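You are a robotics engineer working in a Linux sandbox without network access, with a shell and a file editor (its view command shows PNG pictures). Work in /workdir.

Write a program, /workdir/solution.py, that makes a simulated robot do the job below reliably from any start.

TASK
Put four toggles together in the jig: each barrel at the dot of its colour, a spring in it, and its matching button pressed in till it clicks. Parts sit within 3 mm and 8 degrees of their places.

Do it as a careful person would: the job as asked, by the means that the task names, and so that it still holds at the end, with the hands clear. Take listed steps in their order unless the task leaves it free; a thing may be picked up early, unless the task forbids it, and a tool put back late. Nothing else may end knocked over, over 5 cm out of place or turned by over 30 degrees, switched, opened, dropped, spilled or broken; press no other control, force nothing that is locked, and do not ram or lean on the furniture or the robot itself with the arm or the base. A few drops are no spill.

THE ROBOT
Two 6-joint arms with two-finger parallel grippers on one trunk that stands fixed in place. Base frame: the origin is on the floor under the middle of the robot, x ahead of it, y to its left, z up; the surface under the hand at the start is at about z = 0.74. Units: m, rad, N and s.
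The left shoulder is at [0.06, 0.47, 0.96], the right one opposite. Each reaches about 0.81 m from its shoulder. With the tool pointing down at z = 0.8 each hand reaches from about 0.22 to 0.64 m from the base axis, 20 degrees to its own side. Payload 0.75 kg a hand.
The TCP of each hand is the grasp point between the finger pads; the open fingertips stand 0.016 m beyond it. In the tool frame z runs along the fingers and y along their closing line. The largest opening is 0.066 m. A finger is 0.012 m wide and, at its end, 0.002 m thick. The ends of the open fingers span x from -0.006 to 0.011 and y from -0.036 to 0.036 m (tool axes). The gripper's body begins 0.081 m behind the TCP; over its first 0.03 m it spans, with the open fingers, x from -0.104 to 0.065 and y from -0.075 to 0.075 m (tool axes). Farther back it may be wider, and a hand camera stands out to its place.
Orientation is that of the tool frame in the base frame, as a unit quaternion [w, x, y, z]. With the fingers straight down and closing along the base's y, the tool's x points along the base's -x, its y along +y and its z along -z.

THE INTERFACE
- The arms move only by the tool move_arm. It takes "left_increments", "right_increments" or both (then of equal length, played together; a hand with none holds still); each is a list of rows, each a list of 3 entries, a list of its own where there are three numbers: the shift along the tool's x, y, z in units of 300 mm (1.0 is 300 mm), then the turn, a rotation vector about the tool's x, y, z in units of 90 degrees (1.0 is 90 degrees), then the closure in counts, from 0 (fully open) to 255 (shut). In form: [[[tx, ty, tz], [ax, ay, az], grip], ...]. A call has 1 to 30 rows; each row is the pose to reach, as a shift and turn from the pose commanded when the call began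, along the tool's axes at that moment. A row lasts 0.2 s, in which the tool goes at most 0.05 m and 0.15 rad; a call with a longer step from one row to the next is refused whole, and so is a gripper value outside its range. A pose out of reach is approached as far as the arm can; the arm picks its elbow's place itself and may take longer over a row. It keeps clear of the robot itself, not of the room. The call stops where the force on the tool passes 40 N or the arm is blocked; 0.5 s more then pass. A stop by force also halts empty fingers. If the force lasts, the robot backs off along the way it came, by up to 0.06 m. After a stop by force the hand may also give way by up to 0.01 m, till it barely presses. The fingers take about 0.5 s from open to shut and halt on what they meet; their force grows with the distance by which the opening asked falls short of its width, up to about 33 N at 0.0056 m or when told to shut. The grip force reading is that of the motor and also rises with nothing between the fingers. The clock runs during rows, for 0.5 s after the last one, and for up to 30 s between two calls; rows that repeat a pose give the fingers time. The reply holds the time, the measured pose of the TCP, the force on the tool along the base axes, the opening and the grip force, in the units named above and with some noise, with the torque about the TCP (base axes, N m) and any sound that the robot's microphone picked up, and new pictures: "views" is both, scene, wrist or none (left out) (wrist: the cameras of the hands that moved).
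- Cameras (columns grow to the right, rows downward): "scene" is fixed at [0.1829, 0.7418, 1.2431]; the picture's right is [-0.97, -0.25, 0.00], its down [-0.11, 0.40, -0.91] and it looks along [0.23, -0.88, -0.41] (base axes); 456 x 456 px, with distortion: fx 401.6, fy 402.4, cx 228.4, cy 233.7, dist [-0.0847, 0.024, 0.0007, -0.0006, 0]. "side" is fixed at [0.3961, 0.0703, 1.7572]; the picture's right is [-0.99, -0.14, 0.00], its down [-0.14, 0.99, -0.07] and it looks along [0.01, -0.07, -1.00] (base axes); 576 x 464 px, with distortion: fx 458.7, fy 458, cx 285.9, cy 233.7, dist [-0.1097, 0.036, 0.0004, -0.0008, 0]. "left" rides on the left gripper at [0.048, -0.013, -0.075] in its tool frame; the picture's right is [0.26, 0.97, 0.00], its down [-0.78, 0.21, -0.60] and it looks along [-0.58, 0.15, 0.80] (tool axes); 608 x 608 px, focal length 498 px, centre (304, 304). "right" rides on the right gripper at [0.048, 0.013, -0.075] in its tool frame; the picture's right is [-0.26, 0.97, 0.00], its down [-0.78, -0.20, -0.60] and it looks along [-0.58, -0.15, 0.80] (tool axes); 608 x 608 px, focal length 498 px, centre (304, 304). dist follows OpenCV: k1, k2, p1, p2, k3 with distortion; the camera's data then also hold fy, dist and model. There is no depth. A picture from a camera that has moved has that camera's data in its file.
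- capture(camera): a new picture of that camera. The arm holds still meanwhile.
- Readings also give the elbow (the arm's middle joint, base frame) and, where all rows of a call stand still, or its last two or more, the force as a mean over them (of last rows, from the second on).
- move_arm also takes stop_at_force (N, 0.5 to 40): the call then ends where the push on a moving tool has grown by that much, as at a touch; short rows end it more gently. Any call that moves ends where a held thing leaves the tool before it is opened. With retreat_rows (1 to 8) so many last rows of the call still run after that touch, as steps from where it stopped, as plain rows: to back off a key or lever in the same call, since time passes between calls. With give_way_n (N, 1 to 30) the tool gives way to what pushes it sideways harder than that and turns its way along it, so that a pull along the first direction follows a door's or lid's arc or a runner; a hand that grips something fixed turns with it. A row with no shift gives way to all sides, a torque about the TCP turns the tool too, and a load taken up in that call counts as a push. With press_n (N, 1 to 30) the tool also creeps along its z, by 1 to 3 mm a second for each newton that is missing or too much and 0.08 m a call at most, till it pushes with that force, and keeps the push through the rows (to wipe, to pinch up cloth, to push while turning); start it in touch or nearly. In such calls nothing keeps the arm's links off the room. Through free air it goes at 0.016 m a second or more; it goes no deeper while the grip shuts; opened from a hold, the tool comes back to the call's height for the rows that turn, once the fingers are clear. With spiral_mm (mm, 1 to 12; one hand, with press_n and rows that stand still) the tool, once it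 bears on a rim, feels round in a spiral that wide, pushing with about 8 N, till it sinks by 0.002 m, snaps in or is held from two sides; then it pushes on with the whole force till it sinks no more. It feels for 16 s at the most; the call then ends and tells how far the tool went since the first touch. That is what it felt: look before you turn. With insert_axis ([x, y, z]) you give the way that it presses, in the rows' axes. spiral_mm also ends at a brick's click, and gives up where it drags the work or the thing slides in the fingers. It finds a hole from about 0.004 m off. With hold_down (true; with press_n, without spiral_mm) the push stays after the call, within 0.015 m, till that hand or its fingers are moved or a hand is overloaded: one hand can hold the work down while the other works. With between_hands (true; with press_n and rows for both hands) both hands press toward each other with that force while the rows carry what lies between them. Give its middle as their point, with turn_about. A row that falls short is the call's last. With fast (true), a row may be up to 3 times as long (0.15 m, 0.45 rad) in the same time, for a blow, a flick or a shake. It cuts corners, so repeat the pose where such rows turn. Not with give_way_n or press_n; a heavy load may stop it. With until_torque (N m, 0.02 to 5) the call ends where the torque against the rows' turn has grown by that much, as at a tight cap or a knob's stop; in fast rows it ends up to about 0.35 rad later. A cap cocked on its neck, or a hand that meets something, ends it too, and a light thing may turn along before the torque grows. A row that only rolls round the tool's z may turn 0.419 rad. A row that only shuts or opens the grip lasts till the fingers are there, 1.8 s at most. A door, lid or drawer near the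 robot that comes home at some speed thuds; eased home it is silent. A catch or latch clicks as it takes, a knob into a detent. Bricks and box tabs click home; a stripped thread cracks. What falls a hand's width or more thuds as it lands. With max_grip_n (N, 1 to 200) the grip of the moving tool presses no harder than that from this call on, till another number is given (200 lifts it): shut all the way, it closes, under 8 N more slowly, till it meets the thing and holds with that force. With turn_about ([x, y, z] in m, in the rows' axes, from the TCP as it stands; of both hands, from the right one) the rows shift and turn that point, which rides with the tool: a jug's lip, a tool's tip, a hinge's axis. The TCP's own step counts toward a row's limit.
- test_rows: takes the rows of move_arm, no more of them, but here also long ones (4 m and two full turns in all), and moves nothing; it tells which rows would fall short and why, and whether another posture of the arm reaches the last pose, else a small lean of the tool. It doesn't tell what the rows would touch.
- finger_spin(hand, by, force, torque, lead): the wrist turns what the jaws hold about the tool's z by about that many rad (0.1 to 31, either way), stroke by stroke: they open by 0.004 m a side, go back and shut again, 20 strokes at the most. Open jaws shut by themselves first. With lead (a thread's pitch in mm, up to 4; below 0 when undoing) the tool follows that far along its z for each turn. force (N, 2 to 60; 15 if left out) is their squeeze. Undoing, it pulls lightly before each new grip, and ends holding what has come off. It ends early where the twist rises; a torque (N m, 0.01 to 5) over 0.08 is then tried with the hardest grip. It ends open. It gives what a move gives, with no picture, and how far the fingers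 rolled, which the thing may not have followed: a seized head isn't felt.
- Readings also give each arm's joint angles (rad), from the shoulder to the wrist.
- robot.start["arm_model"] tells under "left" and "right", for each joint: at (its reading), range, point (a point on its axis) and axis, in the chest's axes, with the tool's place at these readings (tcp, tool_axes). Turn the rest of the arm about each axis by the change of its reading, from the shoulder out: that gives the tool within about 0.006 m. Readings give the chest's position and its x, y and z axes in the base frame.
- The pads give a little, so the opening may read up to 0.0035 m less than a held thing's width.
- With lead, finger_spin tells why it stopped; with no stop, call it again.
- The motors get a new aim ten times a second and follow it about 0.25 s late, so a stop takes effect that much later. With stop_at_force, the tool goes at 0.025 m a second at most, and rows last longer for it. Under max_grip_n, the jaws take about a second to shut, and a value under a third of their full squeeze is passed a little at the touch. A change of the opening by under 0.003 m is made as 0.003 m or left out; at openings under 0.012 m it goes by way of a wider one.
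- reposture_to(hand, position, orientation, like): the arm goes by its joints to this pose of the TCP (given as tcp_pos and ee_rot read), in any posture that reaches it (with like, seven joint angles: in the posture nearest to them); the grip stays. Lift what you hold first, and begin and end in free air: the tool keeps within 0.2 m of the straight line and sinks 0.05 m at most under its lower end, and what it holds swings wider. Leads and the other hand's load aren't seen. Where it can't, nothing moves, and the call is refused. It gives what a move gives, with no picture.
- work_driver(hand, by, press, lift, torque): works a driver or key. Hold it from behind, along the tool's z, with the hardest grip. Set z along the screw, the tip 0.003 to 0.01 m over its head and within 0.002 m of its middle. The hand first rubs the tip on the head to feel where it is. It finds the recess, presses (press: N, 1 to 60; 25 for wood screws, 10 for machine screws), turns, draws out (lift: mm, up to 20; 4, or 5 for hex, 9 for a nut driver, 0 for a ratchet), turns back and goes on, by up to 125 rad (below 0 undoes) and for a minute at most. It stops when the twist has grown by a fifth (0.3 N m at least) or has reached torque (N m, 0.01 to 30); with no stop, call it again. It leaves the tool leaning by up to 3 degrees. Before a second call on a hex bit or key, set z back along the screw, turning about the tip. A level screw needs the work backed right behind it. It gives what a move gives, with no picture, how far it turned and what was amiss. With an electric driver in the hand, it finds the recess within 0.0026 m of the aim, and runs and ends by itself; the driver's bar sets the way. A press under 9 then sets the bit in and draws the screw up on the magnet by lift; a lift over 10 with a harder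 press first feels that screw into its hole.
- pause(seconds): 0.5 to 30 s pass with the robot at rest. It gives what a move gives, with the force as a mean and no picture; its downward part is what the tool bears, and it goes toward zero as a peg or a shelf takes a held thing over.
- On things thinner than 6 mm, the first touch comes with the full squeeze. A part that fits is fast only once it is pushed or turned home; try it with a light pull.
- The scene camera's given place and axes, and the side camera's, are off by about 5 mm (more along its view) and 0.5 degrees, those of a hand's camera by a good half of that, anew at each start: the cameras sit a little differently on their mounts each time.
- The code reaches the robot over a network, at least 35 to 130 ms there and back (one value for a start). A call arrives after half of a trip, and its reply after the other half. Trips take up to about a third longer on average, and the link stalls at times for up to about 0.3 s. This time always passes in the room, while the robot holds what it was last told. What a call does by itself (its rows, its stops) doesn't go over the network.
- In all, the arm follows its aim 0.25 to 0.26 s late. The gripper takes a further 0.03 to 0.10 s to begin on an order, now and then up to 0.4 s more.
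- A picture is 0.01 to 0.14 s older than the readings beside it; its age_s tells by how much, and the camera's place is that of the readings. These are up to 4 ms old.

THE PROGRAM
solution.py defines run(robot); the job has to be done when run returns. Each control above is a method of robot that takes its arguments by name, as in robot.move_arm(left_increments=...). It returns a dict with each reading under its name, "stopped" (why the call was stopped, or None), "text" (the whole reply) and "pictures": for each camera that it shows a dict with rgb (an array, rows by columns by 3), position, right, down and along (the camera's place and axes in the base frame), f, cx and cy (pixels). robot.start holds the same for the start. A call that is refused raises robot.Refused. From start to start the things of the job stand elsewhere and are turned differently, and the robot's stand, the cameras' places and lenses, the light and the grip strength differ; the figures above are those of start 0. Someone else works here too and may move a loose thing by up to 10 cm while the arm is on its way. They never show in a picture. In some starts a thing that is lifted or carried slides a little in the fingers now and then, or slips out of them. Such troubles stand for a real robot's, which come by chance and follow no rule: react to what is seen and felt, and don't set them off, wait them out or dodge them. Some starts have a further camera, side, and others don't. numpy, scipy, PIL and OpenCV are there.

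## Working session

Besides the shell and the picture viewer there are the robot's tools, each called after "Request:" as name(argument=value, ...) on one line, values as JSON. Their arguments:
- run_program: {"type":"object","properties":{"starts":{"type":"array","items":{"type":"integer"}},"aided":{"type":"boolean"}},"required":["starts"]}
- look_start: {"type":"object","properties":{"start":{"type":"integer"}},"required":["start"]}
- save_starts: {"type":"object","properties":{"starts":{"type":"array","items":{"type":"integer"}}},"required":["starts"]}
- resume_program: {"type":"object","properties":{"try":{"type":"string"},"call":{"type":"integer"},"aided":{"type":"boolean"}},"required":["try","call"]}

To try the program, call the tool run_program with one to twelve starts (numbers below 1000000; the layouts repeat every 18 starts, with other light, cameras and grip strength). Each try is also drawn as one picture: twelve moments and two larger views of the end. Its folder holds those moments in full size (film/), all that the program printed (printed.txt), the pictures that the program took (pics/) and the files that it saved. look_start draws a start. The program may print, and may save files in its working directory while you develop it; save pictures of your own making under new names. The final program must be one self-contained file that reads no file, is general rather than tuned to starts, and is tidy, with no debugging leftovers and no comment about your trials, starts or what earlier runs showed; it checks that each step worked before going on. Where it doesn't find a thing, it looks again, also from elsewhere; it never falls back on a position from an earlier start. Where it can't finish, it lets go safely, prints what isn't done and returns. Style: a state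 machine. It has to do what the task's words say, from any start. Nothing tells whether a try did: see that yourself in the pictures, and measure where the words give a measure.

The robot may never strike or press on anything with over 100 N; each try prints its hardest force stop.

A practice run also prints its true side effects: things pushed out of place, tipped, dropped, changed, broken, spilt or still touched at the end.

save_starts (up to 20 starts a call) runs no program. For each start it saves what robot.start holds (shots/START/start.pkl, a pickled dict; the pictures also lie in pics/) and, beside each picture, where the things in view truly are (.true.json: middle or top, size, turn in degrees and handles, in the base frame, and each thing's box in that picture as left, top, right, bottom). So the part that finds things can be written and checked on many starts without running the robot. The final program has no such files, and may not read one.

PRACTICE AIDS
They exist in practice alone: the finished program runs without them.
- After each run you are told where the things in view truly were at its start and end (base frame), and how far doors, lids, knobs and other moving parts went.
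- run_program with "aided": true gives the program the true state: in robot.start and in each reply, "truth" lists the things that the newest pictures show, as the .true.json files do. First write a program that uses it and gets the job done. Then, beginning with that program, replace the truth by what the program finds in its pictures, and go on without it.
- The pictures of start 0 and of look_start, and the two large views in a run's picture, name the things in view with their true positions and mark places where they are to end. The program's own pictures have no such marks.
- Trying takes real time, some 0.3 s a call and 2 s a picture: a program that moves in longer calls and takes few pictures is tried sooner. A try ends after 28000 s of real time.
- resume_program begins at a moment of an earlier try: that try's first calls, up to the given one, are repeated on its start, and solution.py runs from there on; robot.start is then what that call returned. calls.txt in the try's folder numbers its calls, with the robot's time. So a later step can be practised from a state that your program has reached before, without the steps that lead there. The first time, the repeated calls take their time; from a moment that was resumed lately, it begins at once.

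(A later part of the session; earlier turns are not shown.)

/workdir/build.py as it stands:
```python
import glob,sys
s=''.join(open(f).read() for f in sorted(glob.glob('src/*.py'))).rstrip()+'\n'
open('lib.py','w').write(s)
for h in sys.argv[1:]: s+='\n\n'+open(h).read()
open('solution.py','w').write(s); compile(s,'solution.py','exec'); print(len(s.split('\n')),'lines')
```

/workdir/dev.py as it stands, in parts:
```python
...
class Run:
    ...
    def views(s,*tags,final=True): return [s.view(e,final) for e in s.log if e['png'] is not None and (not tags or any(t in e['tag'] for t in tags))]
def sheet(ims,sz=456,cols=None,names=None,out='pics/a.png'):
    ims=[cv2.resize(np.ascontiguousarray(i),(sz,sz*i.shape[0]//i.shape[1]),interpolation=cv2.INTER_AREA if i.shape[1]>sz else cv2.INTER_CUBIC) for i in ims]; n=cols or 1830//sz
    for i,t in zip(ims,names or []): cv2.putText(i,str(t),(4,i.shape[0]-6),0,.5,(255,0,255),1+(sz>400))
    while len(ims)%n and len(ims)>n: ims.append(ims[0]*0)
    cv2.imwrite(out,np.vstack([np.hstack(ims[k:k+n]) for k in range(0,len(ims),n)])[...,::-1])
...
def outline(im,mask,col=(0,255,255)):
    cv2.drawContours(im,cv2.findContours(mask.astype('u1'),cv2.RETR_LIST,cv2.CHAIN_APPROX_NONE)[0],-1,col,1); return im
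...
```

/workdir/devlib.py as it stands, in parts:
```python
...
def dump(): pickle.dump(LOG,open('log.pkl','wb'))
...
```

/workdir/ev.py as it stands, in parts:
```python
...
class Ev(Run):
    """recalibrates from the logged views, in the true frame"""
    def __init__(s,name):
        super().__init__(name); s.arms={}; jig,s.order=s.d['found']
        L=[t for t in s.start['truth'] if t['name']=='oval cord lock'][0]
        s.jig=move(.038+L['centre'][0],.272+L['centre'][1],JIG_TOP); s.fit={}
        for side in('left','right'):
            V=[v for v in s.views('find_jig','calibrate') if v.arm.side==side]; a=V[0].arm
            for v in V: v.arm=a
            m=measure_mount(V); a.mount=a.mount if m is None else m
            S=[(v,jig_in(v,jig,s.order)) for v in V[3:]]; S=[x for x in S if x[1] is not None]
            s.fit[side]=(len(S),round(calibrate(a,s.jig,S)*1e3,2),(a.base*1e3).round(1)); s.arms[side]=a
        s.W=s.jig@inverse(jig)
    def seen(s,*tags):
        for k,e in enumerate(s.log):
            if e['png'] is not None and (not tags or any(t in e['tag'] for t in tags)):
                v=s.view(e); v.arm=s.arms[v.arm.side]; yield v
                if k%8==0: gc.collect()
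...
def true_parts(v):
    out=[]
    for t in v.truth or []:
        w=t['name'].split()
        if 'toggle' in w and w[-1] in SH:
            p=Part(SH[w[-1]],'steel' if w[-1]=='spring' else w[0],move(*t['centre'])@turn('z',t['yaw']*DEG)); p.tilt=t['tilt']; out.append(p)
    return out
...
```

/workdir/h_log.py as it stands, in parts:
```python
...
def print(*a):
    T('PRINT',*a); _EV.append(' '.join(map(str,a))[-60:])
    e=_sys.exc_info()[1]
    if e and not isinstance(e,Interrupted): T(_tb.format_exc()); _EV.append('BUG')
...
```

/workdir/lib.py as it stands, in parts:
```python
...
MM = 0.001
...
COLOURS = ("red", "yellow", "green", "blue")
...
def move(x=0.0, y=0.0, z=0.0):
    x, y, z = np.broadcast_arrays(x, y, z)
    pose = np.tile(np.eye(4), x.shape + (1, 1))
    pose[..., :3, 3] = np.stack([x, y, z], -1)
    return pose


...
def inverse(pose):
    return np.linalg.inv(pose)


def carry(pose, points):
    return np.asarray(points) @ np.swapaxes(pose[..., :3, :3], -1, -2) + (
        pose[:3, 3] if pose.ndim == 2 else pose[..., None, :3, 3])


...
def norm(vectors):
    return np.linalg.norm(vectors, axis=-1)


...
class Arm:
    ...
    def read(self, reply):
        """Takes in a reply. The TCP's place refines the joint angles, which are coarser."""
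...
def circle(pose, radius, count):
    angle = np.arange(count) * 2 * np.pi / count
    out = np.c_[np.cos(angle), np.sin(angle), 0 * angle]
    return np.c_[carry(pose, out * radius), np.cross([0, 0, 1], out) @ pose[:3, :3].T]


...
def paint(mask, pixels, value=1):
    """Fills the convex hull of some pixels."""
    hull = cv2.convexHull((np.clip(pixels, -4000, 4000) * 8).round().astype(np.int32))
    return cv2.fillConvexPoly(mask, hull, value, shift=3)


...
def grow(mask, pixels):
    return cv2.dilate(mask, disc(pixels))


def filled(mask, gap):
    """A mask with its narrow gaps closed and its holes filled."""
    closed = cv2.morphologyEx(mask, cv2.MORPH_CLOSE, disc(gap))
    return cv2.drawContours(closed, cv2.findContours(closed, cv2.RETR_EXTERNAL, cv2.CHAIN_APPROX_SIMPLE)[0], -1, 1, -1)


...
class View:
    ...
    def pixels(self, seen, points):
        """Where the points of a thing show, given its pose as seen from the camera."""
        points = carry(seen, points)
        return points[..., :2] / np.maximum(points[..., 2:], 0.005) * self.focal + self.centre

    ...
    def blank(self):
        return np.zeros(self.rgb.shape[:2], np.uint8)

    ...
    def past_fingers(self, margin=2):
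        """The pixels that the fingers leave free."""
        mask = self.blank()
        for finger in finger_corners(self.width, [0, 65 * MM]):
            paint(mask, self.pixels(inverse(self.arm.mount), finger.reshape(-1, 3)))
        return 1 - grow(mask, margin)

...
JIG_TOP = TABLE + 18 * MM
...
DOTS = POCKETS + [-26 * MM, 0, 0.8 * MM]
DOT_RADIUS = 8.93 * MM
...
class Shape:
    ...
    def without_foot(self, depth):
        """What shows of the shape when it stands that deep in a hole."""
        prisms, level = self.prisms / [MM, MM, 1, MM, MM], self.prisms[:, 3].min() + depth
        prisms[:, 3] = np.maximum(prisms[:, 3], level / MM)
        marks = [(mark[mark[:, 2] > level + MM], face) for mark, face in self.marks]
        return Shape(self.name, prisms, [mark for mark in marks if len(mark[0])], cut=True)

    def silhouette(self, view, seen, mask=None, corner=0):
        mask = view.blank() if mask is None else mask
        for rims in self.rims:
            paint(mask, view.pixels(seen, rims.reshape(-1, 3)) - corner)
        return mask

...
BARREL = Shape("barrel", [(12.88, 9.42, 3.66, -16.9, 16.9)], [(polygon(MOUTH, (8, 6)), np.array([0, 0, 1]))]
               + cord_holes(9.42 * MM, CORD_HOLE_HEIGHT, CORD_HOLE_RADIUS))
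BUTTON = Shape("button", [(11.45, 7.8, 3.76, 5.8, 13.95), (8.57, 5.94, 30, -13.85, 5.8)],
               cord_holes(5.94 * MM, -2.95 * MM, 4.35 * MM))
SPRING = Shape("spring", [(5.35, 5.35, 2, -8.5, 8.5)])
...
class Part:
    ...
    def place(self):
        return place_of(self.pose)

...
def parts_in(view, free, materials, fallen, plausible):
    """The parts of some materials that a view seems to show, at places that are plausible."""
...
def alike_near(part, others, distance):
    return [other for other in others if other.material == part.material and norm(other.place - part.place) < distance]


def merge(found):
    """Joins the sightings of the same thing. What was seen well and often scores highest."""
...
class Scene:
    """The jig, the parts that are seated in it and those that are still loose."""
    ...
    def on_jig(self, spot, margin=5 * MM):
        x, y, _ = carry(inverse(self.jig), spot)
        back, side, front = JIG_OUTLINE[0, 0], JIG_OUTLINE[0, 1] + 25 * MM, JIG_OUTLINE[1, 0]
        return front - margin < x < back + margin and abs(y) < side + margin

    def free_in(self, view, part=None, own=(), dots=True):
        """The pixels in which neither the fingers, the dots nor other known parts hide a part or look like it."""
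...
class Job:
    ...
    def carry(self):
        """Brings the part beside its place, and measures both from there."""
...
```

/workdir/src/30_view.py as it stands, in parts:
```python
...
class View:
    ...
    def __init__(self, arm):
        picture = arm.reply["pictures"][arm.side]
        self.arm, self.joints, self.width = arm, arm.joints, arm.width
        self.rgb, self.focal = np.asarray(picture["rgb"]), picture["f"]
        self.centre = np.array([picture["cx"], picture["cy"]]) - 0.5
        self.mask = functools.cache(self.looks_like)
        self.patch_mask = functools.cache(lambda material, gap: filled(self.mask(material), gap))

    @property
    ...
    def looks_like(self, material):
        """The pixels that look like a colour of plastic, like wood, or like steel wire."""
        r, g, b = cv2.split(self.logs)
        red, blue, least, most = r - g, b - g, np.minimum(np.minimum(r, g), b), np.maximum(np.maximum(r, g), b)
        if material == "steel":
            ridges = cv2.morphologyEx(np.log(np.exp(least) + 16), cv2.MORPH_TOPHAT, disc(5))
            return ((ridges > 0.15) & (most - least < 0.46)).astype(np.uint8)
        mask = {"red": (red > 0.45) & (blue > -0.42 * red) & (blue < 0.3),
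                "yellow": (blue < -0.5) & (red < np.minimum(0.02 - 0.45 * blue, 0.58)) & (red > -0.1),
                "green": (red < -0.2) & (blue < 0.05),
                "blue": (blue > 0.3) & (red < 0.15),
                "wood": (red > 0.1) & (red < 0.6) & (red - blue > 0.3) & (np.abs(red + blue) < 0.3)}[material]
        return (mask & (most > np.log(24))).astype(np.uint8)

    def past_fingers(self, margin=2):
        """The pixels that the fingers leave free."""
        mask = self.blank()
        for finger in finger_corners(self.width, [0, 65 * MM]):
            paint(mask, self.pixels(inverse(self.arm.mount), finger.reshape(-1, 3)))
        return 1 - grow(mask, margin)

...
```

View /workdir/pics/a.png

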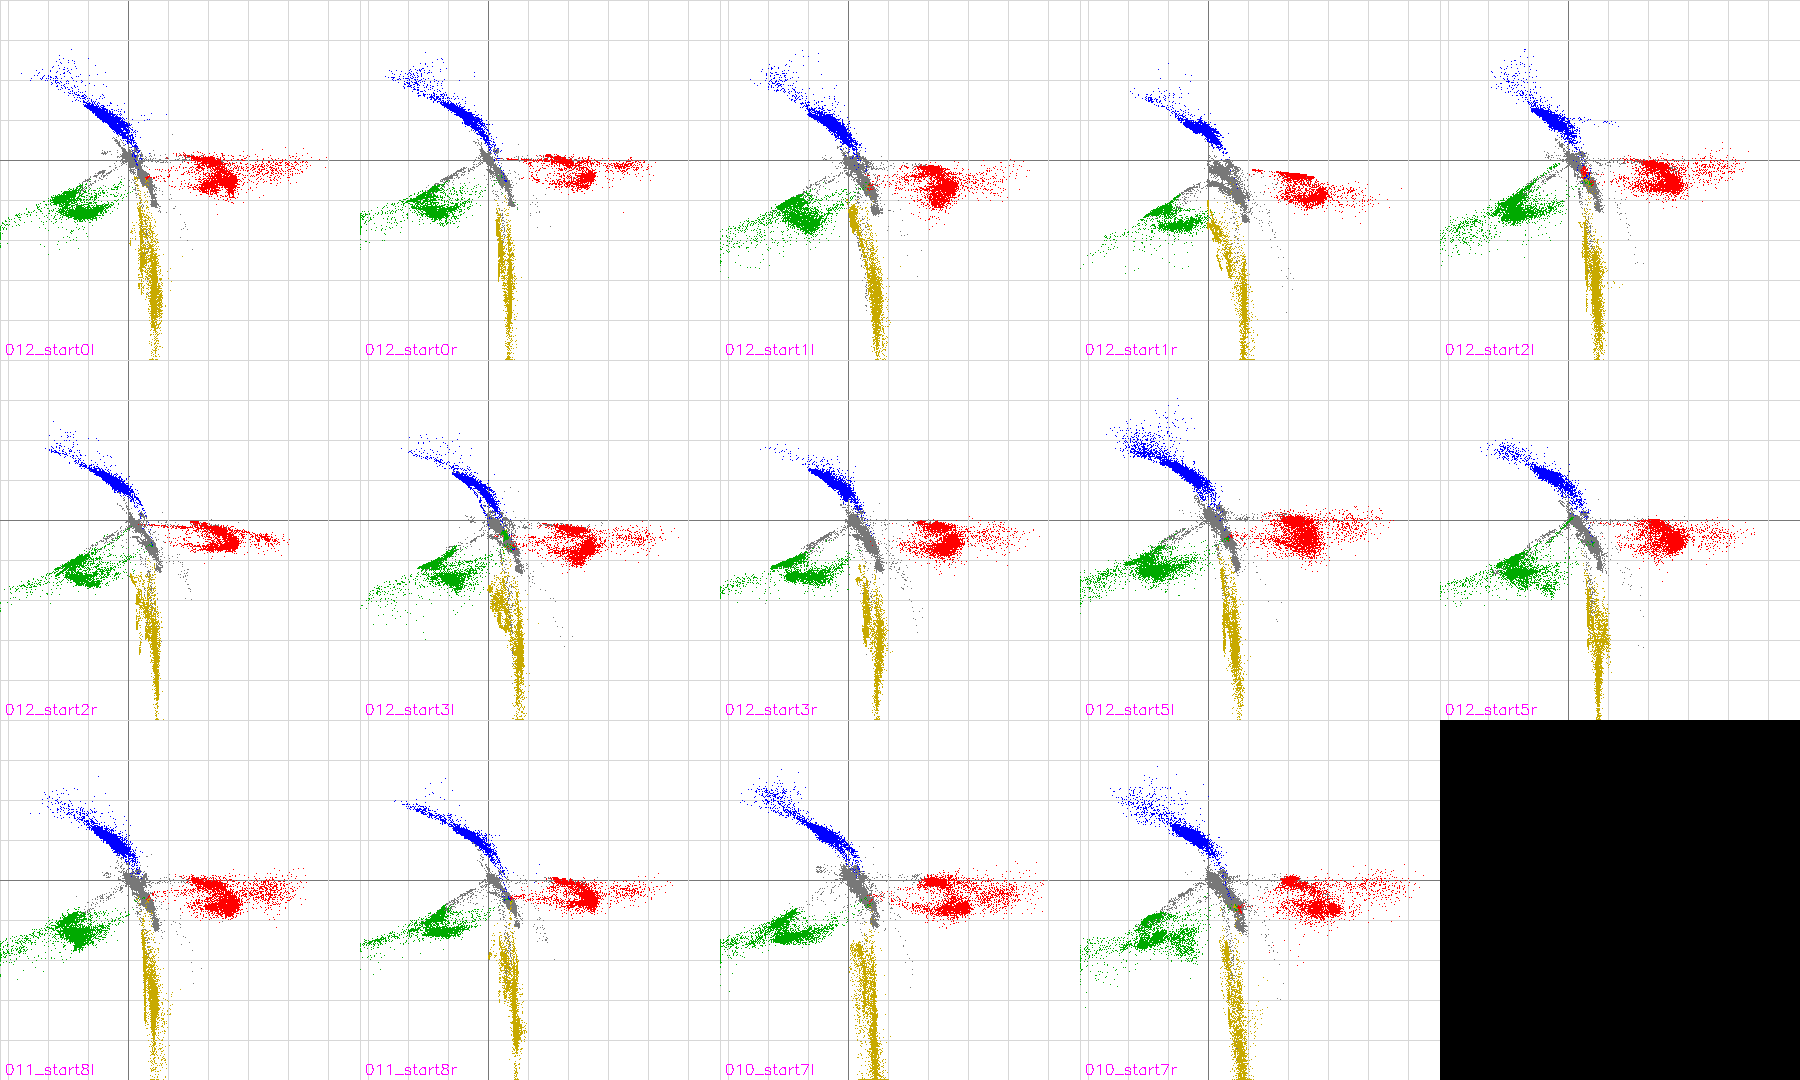

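```bash
cd /workdir && cat > t38.py <<'E'
import glob,cv2,numpy as np
for d in sorted(glob.glob('shots/*'),key=lambda d:int(d.split('/')[1])):
    o=[]
    for s in('left','right'):
        f=glob.glob(d+f'/pics/*_{s}.png')[0]; im=cv2.imread(f)[...,::-1].astype(float)+4; L=np.log(cv2.GaussianBlur(im,(0,0),.8)); r=L[...,0]-L[...,1]; b=L[...,2]-L[...,1]
        m=(r>.12)&(r<.6)&(b<-.1)&(b>-.8)&(im[...,1]>60)
        o.append('%.2f %.2f g%3d n%.1f'%(np.median(r[m]),np.median(b[m]),np.median(im[m][:,1]),np.median(np.abs(im-cv2.GaussianBlur(im,(0,0),1.5))[m])))
    print(d,o)
E
python3 t38.py
```

```text
shots/0 ['0.23 -0.22 g118 n1.0', '0.19 -0.23 g121 n0.8']
shots/1 ['0.26 -0.35 g117 n1.2', '0.35 -0.40 g139 n0.8']
shots/2 ['0.28 -0.27 g 97 n1.3', '0.30 -0.30 g128 n0.8']
shots/3 ['0.36 -0.40 g122 n0.8', '0.29 -0.30 g118 n1.6']
shots/4 ['0.35 -0.30 g118 n0.7', '0.27 -0.25 g128 n0.9']
shots/5 ['0.25 -0.22 g101 n1.6', '0.31 -0.26 g100 n1.4']
shots/6 ['0.26 -0.30 g115 n0.8', '0.23 -0.28 g144 n1.2']
shots/7 ['0.27 -0.26 g127 n1.5', '0.30 -0.25 g100 n1.7']
shots/8 ['0.27 -0.27 g 96 n1.6', '0.28 -0.24 g119 n0.8']
shots/9 ['0.35 -0.33 g 94 n1.0', '0.37 -0.33 g109 n1.7']
shots/10 ['0.34 -0.35 g120 n1.7', '0.30 -0.33 g 94 n0.7']
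shots/11 ['0.32 -0.29 g107 n0.7', '0.39 -0.32 g 89 n0.7']
shots/12 ['0.22 -0.27 g101 n0.7', '0.25 -0.28 g103 n0.9']
shots/13 ['0.33 -0.28 g113 n0.8', '0.29 -0.31 g109 n0.8']
shots/14 ['0.37 -0.36 g121 n1.6', '0.27 -0.29 g124 n0.9']
shots/15 ['0.38 -0.58 g103 n1.0', '0.32 -0.26 g 96 n0.7']
shots/16 ['0.31 -0.28 g 97 n0.6', '0.23 -0.21 g120 n1.0']
shots/17 ['0.31 -0.32 g101 n1.1', '0.27 -0.33 g 92 n1.3']
```

Request:
save_starts(starts=[900,901,902,903,904,905,906,907,908,909,910,911,912,913,914,915,916,917,918,919])

```text
shots/900: start.pkl, pics/000_scene.true.json, pics/000_right.true.json, pics/000_left.true.json, pics/000_side.true.json
shots/901: start.pkl, pics/000_scene.true.json, pics/000_right.true.json, pics/000_left.true.json, pics/000_side.true.json
shots/902: start.pkl, pics/000_scene.true.json, pics/000_right.true.json, pics/000_left.true.json, pics/000_side.true.json
shots/903: start.pkl, pics/000_scene.true.json, pics/000_right.true.json, pics/000_left.true.json, pics/000_side.true.json
shots/904: start.pkl, pics/000_scene.true.json, pics/000_right.true.json, pics/000_left.true.json, pics/000_side.true.json
shots/905: start.pkl, pics/000_scene.true.json, pics/000_right.true.json, pics/000_left.true.json, pics/000_side.true.json
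shots/906: start.pkl, pics/000_scene.true.json, pics/000_right.true.json, pics/000_left.true.json, pics/000_side.true.json
shots/907: start.pkl, pics/000_scene.true.json, pics/000_right.true.json, pics/000_left.true.json, pics/000_side.true.json
shots/908: start.pkl, pics/000_scene.true.json, pics/000_right.true.json, pics/000_left.true.json, pics/000_side.true.json
shots/909: start.pkl, pics/000_scene.true.json, pics/000_right.true.json, pics/000_left.true.json, pics/000_side.true.json
shots/910: start.pkl, pics/000_scene.true.json, pics/000_right.true.json, pics/000_left.true.json, pics/000_side.true.json
shots/911: start.pkl, pics/000_scene.true.json, pics/000_right.true.json, pics/000_left.true.json, pics/000_side.true.json
shots/912: start.pkl, pics/000_scene.true.json, pics/000_right.true.json, pics/000_left.true.json, pics/000_side.true.json
shots/913: start.pkl, pics/000_scene.true.json, pics/000_right.true.json, pics/000_left.true.json, pics/000_side.true.json
shots/914: start.pkl, pics/000_scene.true.json, pics/000_right.true.json, pics/000_left.true.json, pics/000_side.true.json
shots/915: start.pkl, pics/000_scene.true.json, pics/000_right.true.json, pics/000_left.true.json, pics/000_side.true.json
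shots/916: start.pkl, pics/000_scene.true.json, pics/000_right.true.json, pics/000_left.true.json, pics/000_side.true.json
shots/917: start.pkl, pics/000_scene.true.json, pics/000_right.true.json, pics/000_left.true.json, pics/000_side.true.json
shots/918: start.pkl, pics/000_scene.true.json, pics/000_right.true.json, pics/000_left.true.json, pics/000_side.true.json
shots/919: start.pkl, pics/000_scene.true.json, pics/000_right.true.json, pics/000_left.true.json, pics/000_side.true.json
```

```bash
cd /workdir && python3 t38.py | tail -20
cat > t39.py <<'E'
from dev import *
ims=[];n=[]
for k in list(range(900,920))+[15,1,11,9]:
    s='left' if k%2 else 'right'
    ims.append(cv2.imread(glob.glob(f'shots/{k}/pics/*_{s}.png')[0])[...,::-1]); n.append(k)
sheet(ims,300,6,n)
E
python3 t39.py
```

```text
shots/900 ['0.28 -0.30 g 98 n1.4', '0.30 -0.33 g116 n1.1']
shots/901 ['0.33 -0.32 g112 n0.9', '0.31 -0.29 g118 n1.9']
shots/902 ['0.29 -0.27 g104 n0.9', '0.30 -0.31 g103 n1.0']
shots/903 ['0.31 -0.30 g102 n0.9', '0.25 -0.23 g111 n1.5']
shots/904 ['0.33 -0.32 g 99 n1.8', '0.33 -0.31 g109 n0.8']
shots/905 ['0.25 -0.24 g129 n1.0', '0.25 -0.23 g112 n1.6']
shots/906 ['0.36 -0.30 g112 n1.5', '0.27 -0.26 g109 n1.4']
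shots/907 ['0.37 -0.34 g106 n1.6', '0.33 -0.36 g114 n0.8']
shots/908 ['0.25 -0.24 g107 n0.7', '0.28 -0.26 g124 n1.1']
shots/909 ['0.30 -0.29 g 89 n1.1', '0.27 -0.27 g105 n0.6']
shots/910 ['0.32 -0.31 g 95 n0.7', '0.33 -0.30 g 99 n1.6']
shots/911 ['0.26 -0.25 g131 n0.7', '0.29 -0.25 g126 n0.8']
shots/912 ['0.29 -0.28 g138 n1.1', '0.34 -0.30 g119 n1.6']
shots/913 ['0.28 -0.33 g122 n1.5', '0.31 -0.36 g134 n0.7']
shots/914 ['0.35 -0.43 g115 n1.4', '0.32 -0.35 g114 n1.5']
shots/915 ['0.34 -0.59 g 92 n0.9', '0.29 -0.27 g119 n1.3']
shots/916 ['0.24 -0.26 g110 n1.7', '0.26 -0.25 g108 n0.9']
shots/917 ['0.32 -0.30 g143 n1.1', '0.34 -0.32 g102 n1.1']
shots/918 ['0.29 -0.29 g 91 n1.0', '0.30 -0.29 g 93 n1.5']
shots/919 ['0.27 -0.34 g102 n0.7', '0.33 -0.36 g103 n1.7']
```

View /workdir/pics/a.png

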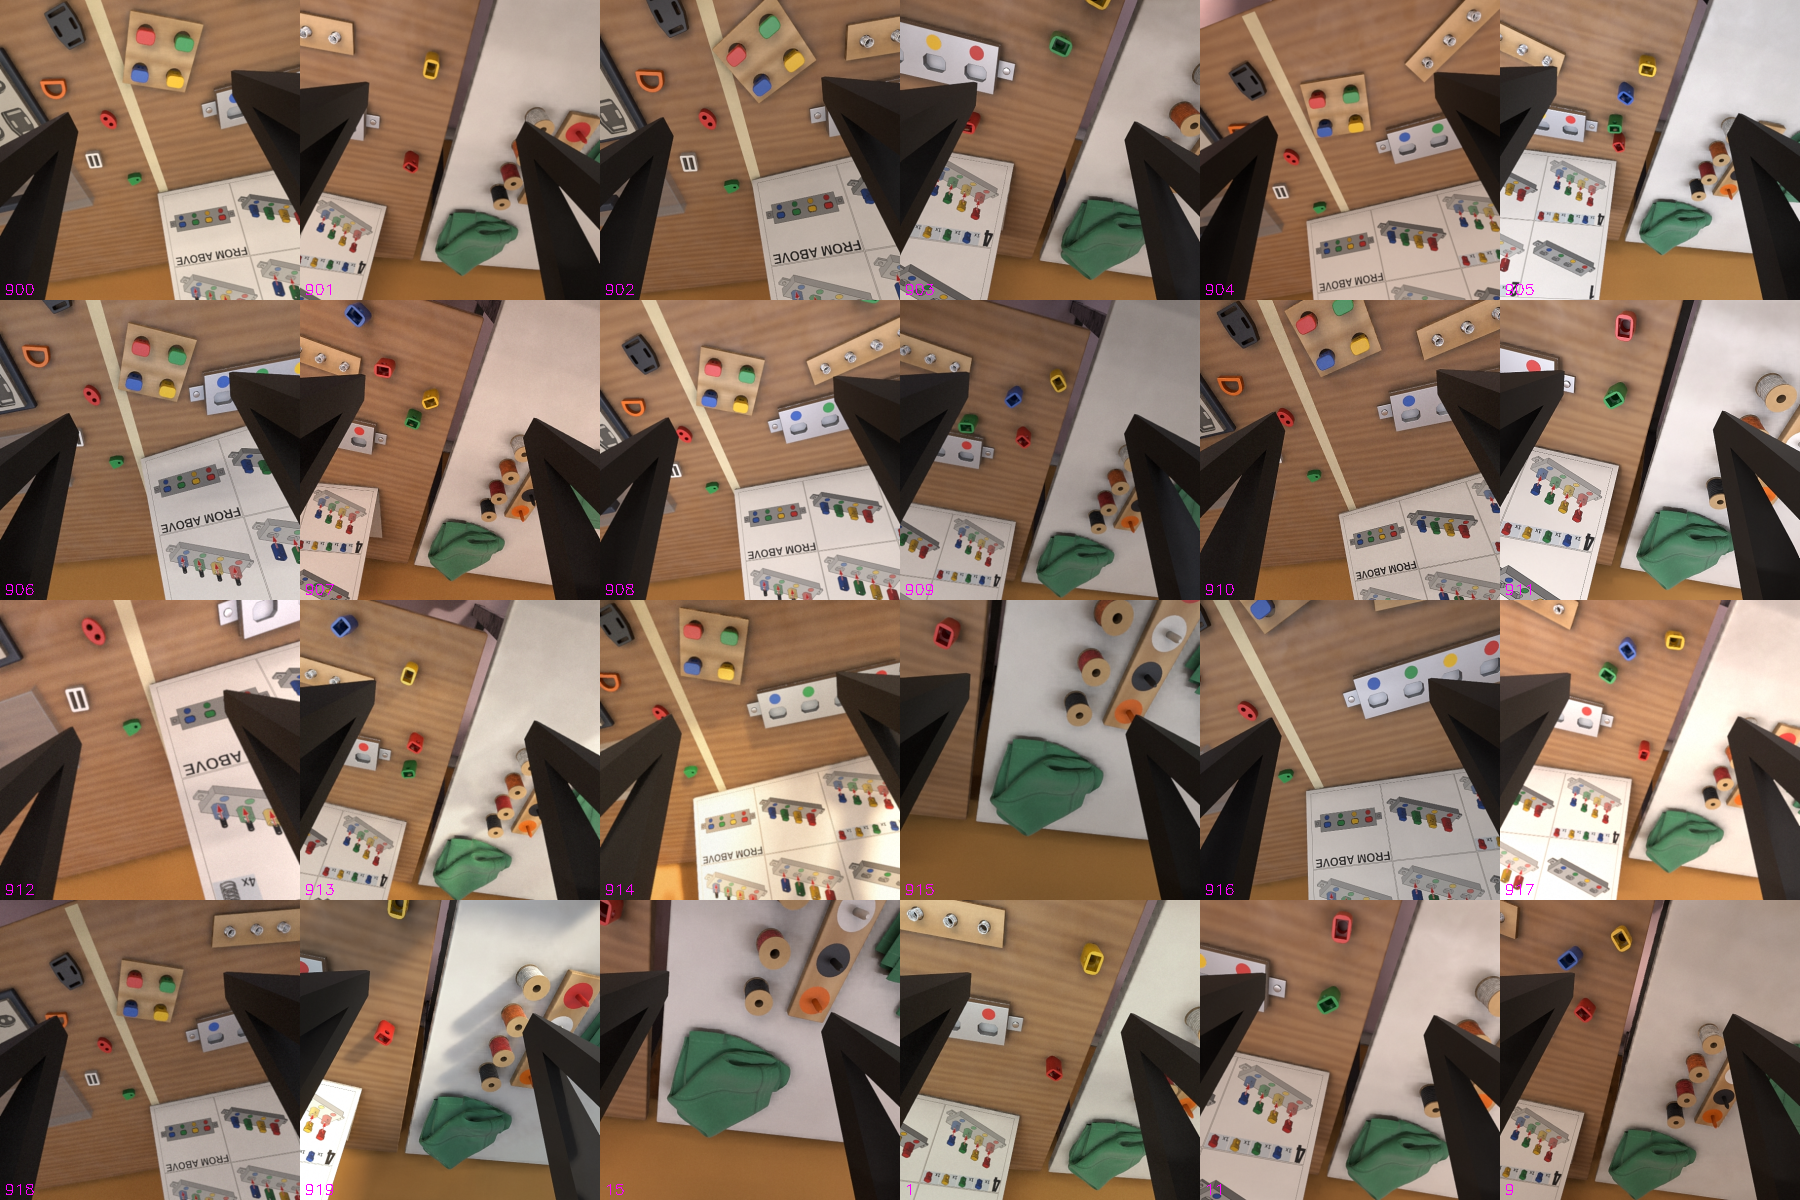

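```bash
cd /workdir && cat > t40.py <<'E'
from ev import *
import pickle
# crops of true parts with inner / ring masks for mask tuning
out=[]
for name in ['012_start0','012_start1','012_start2','012_start3','012_start5','011_start8','010_start7']:
    r=Ev(name)
    for v in r.seen():
        P=[p for p in true_parts(v) if p.tilt<5]; fr=inverse(v.camera); free=v.past_fingers(3)
        if v.e['held'] is not None: continue
        sil=[(p,(p.shape.without_foot(0.0045) if p.shape is BUTTON else p.shape.without_foot(.0095) if p.place[2]>.7605 and p.shape is BARREL else p.shape).silhouette(v,fr@p.pose)) for p in P if (fr@p.pose)[2,3]>.03]
        for p,m in sil:
            if p.shape is SPRING or p.place[2]>.767 or m.sum()<300 or np.random.rand()>.5: continue
            o=v.blank()
            for q,n in sil:
                if q is not p: o|=n
            for dot in DOTS: paint(o,v.pixels(fr@r.jig,circle(move(*dot),DOT_RADIUS+MM,16)[:,:3]))
            f=free&(1-grow(o,3))
            if (m&f).sum()<.7*m.sum() or m[0].any() or m[-1].any() or m[:,0].any() or m[:,-1].any(): continue
            ys,xs=np.nonzero(grow(m,10)); s=np.s_[ys.min():ys.max(),xs.min():xs.max()]
            out.append((name,v.arm.side,str(p),v.rgb[s].copy(),m[s].copy(),f[s].copy()))
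    del r; gc.collect(); print(name,len(out),flush=True)
pickle.dump(out,open('crops.pkl','wb'))
E
timeout 500 python3 t40.py
cat > t41.py <<'E'
from dev import *
C=pickle.load(open('crops.pkl','rb'))
def old(L,m):
    r,g,b=cv2.split(L); red,blue,most=r-g,b-g,L.max(2)
    return {"red": (red > 0.45) & (blue > -0.42 * red) & (blue < 0.3),"yellow": (blue < -0.5) & (red < np.minimum(0.02 - 0.45 * blue, 0.58)) & (red > -0.1),"green": (red < -0.2) & (blue < 0.05),"blue": (blue > 0.3) & (red < 0.15)}[m]&(most>np.log(24))
def new(L,m):
    r,g,b=cv2.split(L); red,blue,most=r-g,b-g,L.max(2)
    return {"red": (red > 0.42) & (red+blue > 0.26) & (blue < 0.3),"yellow": (blue < -0.45) & (red < np.minimum(-0.12 - 0.6 * blue, 0.62)) & (red > -0.1),"green": (red < -0.12) & (red+blue < -0.25)&(blue<0.1),"blue": (blue > np.where(most<np.log(90),.16,.27)) & (blue-red > 0.05)}[m]&(most>np.log(20))
R=collections.defaultdict(list)
for i,(n,s,p,rgb,m,f) in enumerate(C):
    L=np.log(cv2.GaussianBlur(rgb.astype('f4'),(0,0),.8)+4); x=[]
    for fn in(old,new):
        k=filled(fn(L,p.split()[0]).astype('u1'),1)&f; x.append((k&m).sum()/((k|m)&f).sum())
    R[p.split()[0]].append((*x,i))
ims=[];names=[]
for c,x in R.items():
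    x=np.array(x); print(c,len(x),[np.percentile(x[:,k],[0,2,10,50]).round(2) for k in(0,1)])
    for a,b,i in x[np.argsort(x[:,1])][:36:4]:
        n,s,p,rgb,m,f=C[int(i)]; L=np.log(cv2.GaussianBlur(rgb.astype('f4'),(0,0),.8)+4); k=filled(new(L,c).astype('u1'),1)
        ims.append(outline(cv2.resize(rgb,(200,200),interpolation=2),cv2.resize(k,(200,200),interpolation=0))); names.append('%s%s %.2f>%.2f'%(n[-1],s[0],a,b))
sheet(ims,200,9,names)
E
timeout 200 python3 t41.py
```

```text
012_start0 63
012_start1 166
012_start2 226
012_start3 337
012_start5 386
011_start8 445
010_start7 546
yellow 133 [array([0.75, 0.81, 0.84, 0.91]), array([0.75, 0.81, 0.84, 0.9 ])]
green 141 [array([0.68, 0.73, 0.76, 0.84]), array([0.69, 0.78, 0.8 , 0.87])]
blue 131 [array([0.52, 0.54, 0.66, 0.82]), array([0.68, 0.7 , 0.77, 0.87])]
red 141 [array([0.49, 0.56, 0.68, 0.86]), array([0.75, 0.76, 0.81, 0.91])]
```

View /workdir/pics/a.png

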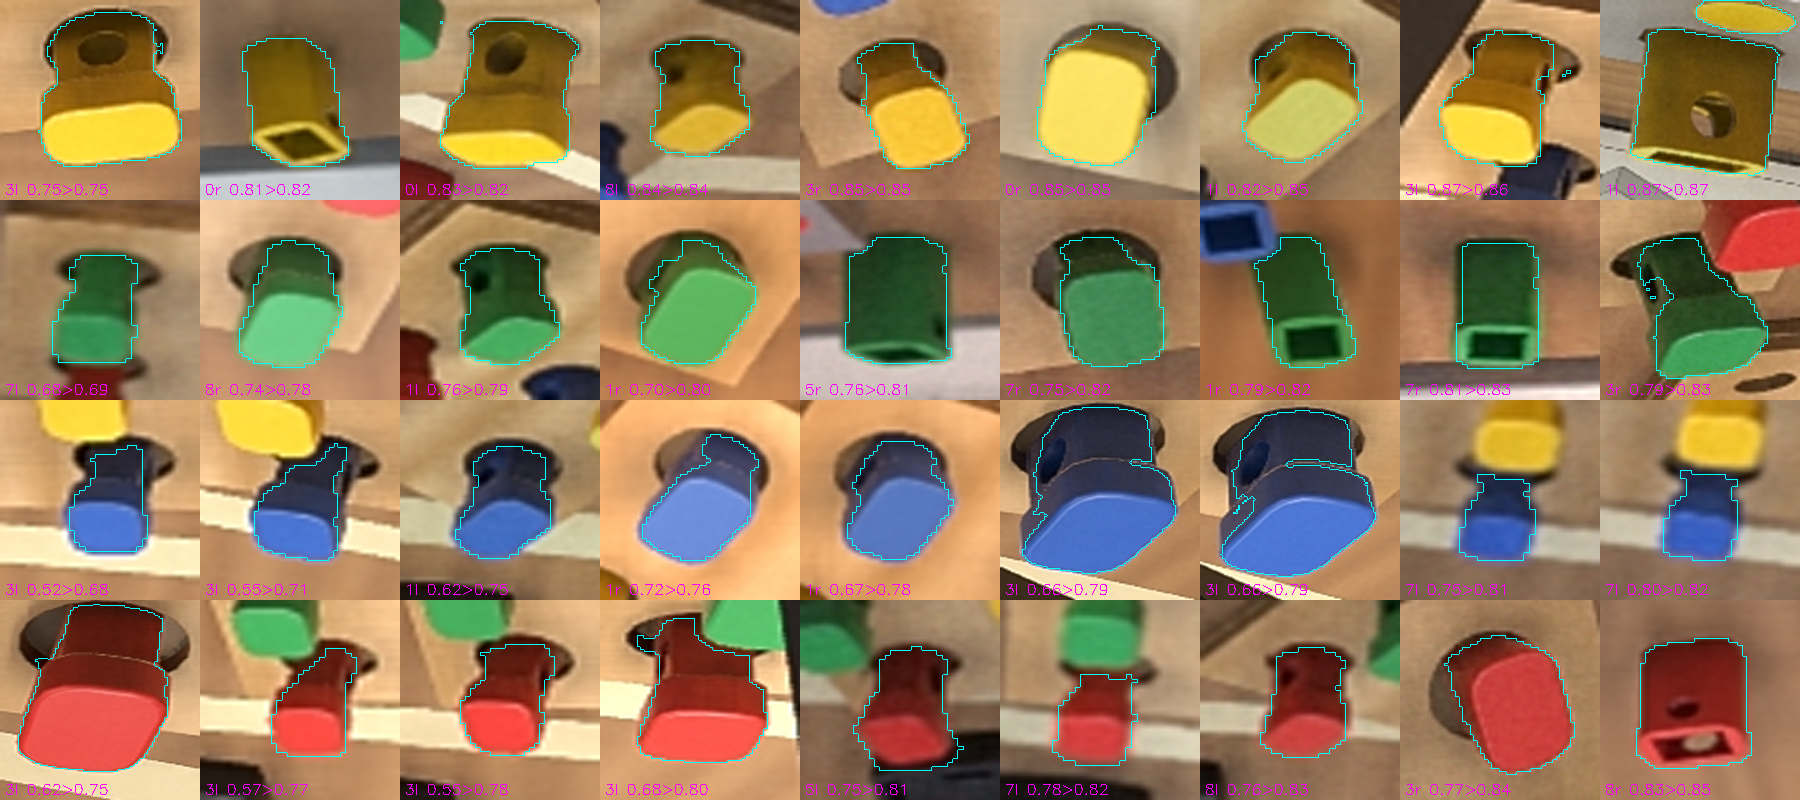

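```bash
cd /workdir && python3 - <<'E'
s=open('src/30_view.py').read()
a=s.index('        mask = {"red"'); b=s.index('    def past_fingers')
s=s[:a]+'''        mask = {"red": (red > 0.5) & (red + blue > 0.26) & (blue < 0.3),
                "yellow": (blue < -0.5) & (red < np.minimum(-0.05 - 0.55 * blue, 0.6)) & (red > -0.1),
                "green": (red < -0.13) & (red + blue < -0.25) & (blue < 0.1),
                "blue": (blue > np.where(most < np.log(80), 0.18, 0.28)) & (blue > red + 0.05),
                "wood": (red > 0.1) & (red < 0.6) & (red - blue > 0.3) & (np.abs(red + blue) < 0.3)}[material]
        return (mask & (most > np.log(20))).astype(np.uint8)

'''+s[b:]
open('src/30_view.py','w').write(s)
E
python3 build.py h_log.py
cat > t42.py <<'E'
from ev import *
import time
for name in sys.argv[1:]:
    r=Run(name); jig,order=r.d['found']; V=r.views('calibrate'); V=[v for s in('left','right') for v in [x for x in V if x.arm.side==s][:3]]
    sc=Scene(jig,order); t=time.time()
    L=[t for t in r.start['truth'] if t['name']=='oval cord lock']; tr={}
    for v in V:
        for x in v.truth: tr[x['name'],round(x['centre'][0],2),round(x['centre'][1],2)]=x
    L=[x for x in tr.values() if x['name']=='oval cord lock'][0]; W=jig@move(-(.038+L['centre'][0]),-(.272+L['centre'][1]),-JIG_TOP)
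    pl=lambda spot,w: False if sc.on_jig(spot) else w and spot[0]>.15 and abs(spot[1])<.6
    raw=[p for v in V for p in parts_in(v,sc.free_in(v),list(COLOURS)+['steel'],False,pl)]
    o=[]
    for p in merge([replace(p) for p in raw]):
        x=min(tr.values(),key=lambda x:norm((carry(W,x['centre'])-p.place)[:2])); d=norm((carry(W,x['centre'])-p.place)[:2])
        ok=d<.012 and x['name'].replace('toggle ','')==str(p)
        o.append(('%s%.2f'%(str(p)[0]+p.shape.name[:2],p.score))+('' if ok else '<<%s %d %s>>'%(x['name'],d*1e3,[str(q)[-6:-4]+'%.2f'%q.score for q in alike_near(p,raw,.018)])))
    print(name,' '.join(o),flush=True); del r,V; gc.collect()
E
timeout 550 python3 t42.py 012_start0 012_start1 012_start2 012_start3 012_start4 012_start5 011_start8 010_start7
```

```text
1742 lines
012_start0 yba1.08 rba1.07 bba1.12 ssp1.06 ssp1.08 ssp1.02 ssp1.02 gba1.10 ybu1.01 gbu0.96 bbu0.91 rbu0.89 rbu0.70<<oval cord lock 6 ['bu0.70']>> ssp0.60<<blue toggle barrel 26 ['sp0.60']>> gbu0.55<<oval cord lock 124 ['bu0.55']>>
012_start1 rba0.98 ssp1.05 ssp1.04 yba0.97 yba0.92<<green toggle barrel 0 ['ba0.92']>> ssp0.98 ssp1.03 ybu0.92<<green toggle button 0 ['bu0.87', 'bu0.88']>> gba0.99 ybu1.04 rbu0.96 bba0.98 gbu0.93 ssp0.75<<half-round ring 86 ['sp0.75']>> bbu0.77 rbu0.72<<oval cord lock 8 ['bu0.70', 'bu0.69']>> ybu0.68<<oval cord lock 121 ['bu0.68']>> gbu0.62<<oval cord lock 121 ['bu0.62']>> ssp0.60<<half-round ring 70 ['sp0.60']>> rbu0.52<<oval cord lock 24 ['bu0.52']>> ssp0.52<<oval cord lock 161 ['sp0.52']>>
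012_start2 yba1.06 rba1.02 ssp0.96 bba1.08 ssp0.95 gba0.98 ssp0.95 ybu1.01 ssp0.92 rbu0.92 bbu0.85 gbu0.84 rbu0.71<<oval cord lock 3 ['bu0.69', 'bu0.69']>> rbu0.53<<oval cord lock 18 ['bu0.53']>> gbu0.51<<oval cord lock 123 ['bu0.51']>>
012_start3 rba1.10 yba0.94 ybu1.07 gba0.93 ssp0.95 rbu0.94 ssp0.87 bba0.87 ssp0.87 bbu0.89 ssp0.88 gbu0.90 gbu0.69<<oval cord lock 126 ['bu0.68', 'bu0.65']>> rbu0.65<<oval cord lock 4 ['bu0.65']>> ssp0.62<<red toggle barrel 149 ['sp0.62']>> gbu0.56<<oval cord lock 128 ['bu0.56', 'bu0.65']>> ssp0.55<<yellow toggle barrel 58 ['sp0.55']>> ssp0.54<<red toggle barrel 206 ['sp0.54']>> rbu0.53<<oval cord lock 19 ['bu0.51', 'bu0.53']>> ssp0.50<<red toggle barrel 96 ['sp0.50']>>
012_start4 ssp1.07 rbu1.02 rba1.06 ssp1.01 bba1.02 yba0.97 gbu0.99 ybu1.00 ssp0.99 ssp1.01 gba0.94 bbu0.89 ssp0.68<<green toggle barrel 231 ['sp0.68']>> rbu0.68<<oval cord lock 6 ['bu0.68']>>
012_start5 rba1.08 yba1.03 ssp1.01 bba1.04 gba1.03 ssp0.97 ssp0.96 ybu1.00 rbu0.93 ssp0.94 gbu0.90 bbu0.81 rbu0.68<<oval cord lock 8 ['bu0.68', 'ba0.65']>> gbu0.61<<oval cord lock 122 ['bu0.61']>> rbu0.51<<oval cord lock 26 ['bu0.51']>>
011_start8 yba1.00<<yellow toggle barrel 36 ['ba0.89', 'ba0.90', 'ba0.92']>> ybu0.99 yba0.94 bba0.98<<blue toggle barrel 45 ['ba0.88', 'ba0.90', 'ba0.90']>> bbu0.92 ssp0.96<<toggle spring 13 ['sp0.74', 'sp0.68', 'sp0.89', 'sp0.59', 'sp0.64']>> rba0.93 bba0.91 gba0.94<<green toggle barrel 46 ['ba0.79', 'ba0.86', 'ba0.87']>> rbu0.90 gba0.92 ybu0.84<<yellow toggle button 48 ['bu0.84']>> gbu0.86 rbu0.80<<blue toggle button 11 ['bu0.80']>> gbu0.80<<yellow toggle button 10 ['bu0.80']>> ssp0.80 ssp0.84<<toggle spring 16 ['sp0.62', 'sp0.77', 'sp0.62', 'sp0.63', 'sp0.73']>> bbu0.75<<oval cord lock 44 ['bu0.75']>> rbu0.73<<oval cord lock 7 ['bu0.71', 'bu0.65']>>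 ssp0.72<<toggle spring 19 ['sp0.70', 'sp0.61', 'sp0.65']>> rbu0.65<<white cord reel 37 ['bu0.65']>> ssp0.66<<toggle spring 42 ['sp0.64', 'sp0.63']>> gbu0.63<<oval cord lock 122 ['bu0.63']>> ssp0.62Traceback (most recent call last):
  File "/workdir/t42.py", line 9, in <module>
    L=[x for x in tr.values() if x['name']=='oval cord lock'][0]; W=jig@move(-(.038+L['centre'][0]),-(.272+L['centre'][1]),-JIG_TOP)
      ~~~~~~~~~~~~~~~~~~~~~~~~~~~~~~~~~~~~~~~~~~~~~~~~~~~~~~~^^^
IndexError: list index out of range
```

```bash
cd /workdir && python3 - <<'E'
s=open('src/30_view.py').read()
s=s.replace('''        self.mask = functools.cache(self.looks_like)
        self.patch_mask = functools.cache(lambda material, gap: filled(self.mask(material), gap))
''','''        self.mask, self.patch_mask = functools.cache(self.looks_like), functools.cache(self.made_of)
''')
s=s.replace('''    def past_fingers(self''','''    def made_of(self, material, gap):
        """A material's pixels with the gaps and holes between them, unless these are of another colour."""
        mask = filled(self.mask(material), gap)
        for colour in set(COLOURS) - {material} if material in COLOURS else ():
            mask &= 1 - self.mask(colour)
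        return mask

    def past_fingers(self''')
open('src/30_view.py','w').write(s)
E
python3 build.py h_log.py; timeout 550 python3 t42.py 012_start1
```

```text
1748 lines
012_start1 rba0.98 ssp1.05 ssp1.04 yba0.97 ssp0.98 ssp1.03 gba0.99 ybu1.04 rbu0.96 bba0.98 gbu0.93 ssp0.75<<half-round ring 86 ['sp0.75']>> bbu0.77 rbu0.72<<oval cord lock 8 ['bu0.70', 'bu0.69']>> gbu0.62<<oval cord lock 121 ['bu0.62']>> ssp0.60<<half-round ring 70 ['sp0.60']>> rbu0.52<<oval cord lock 24 ['bu0.52']>> ssp0.52<<oval cord lock 161 ['sp0.52']>>
```

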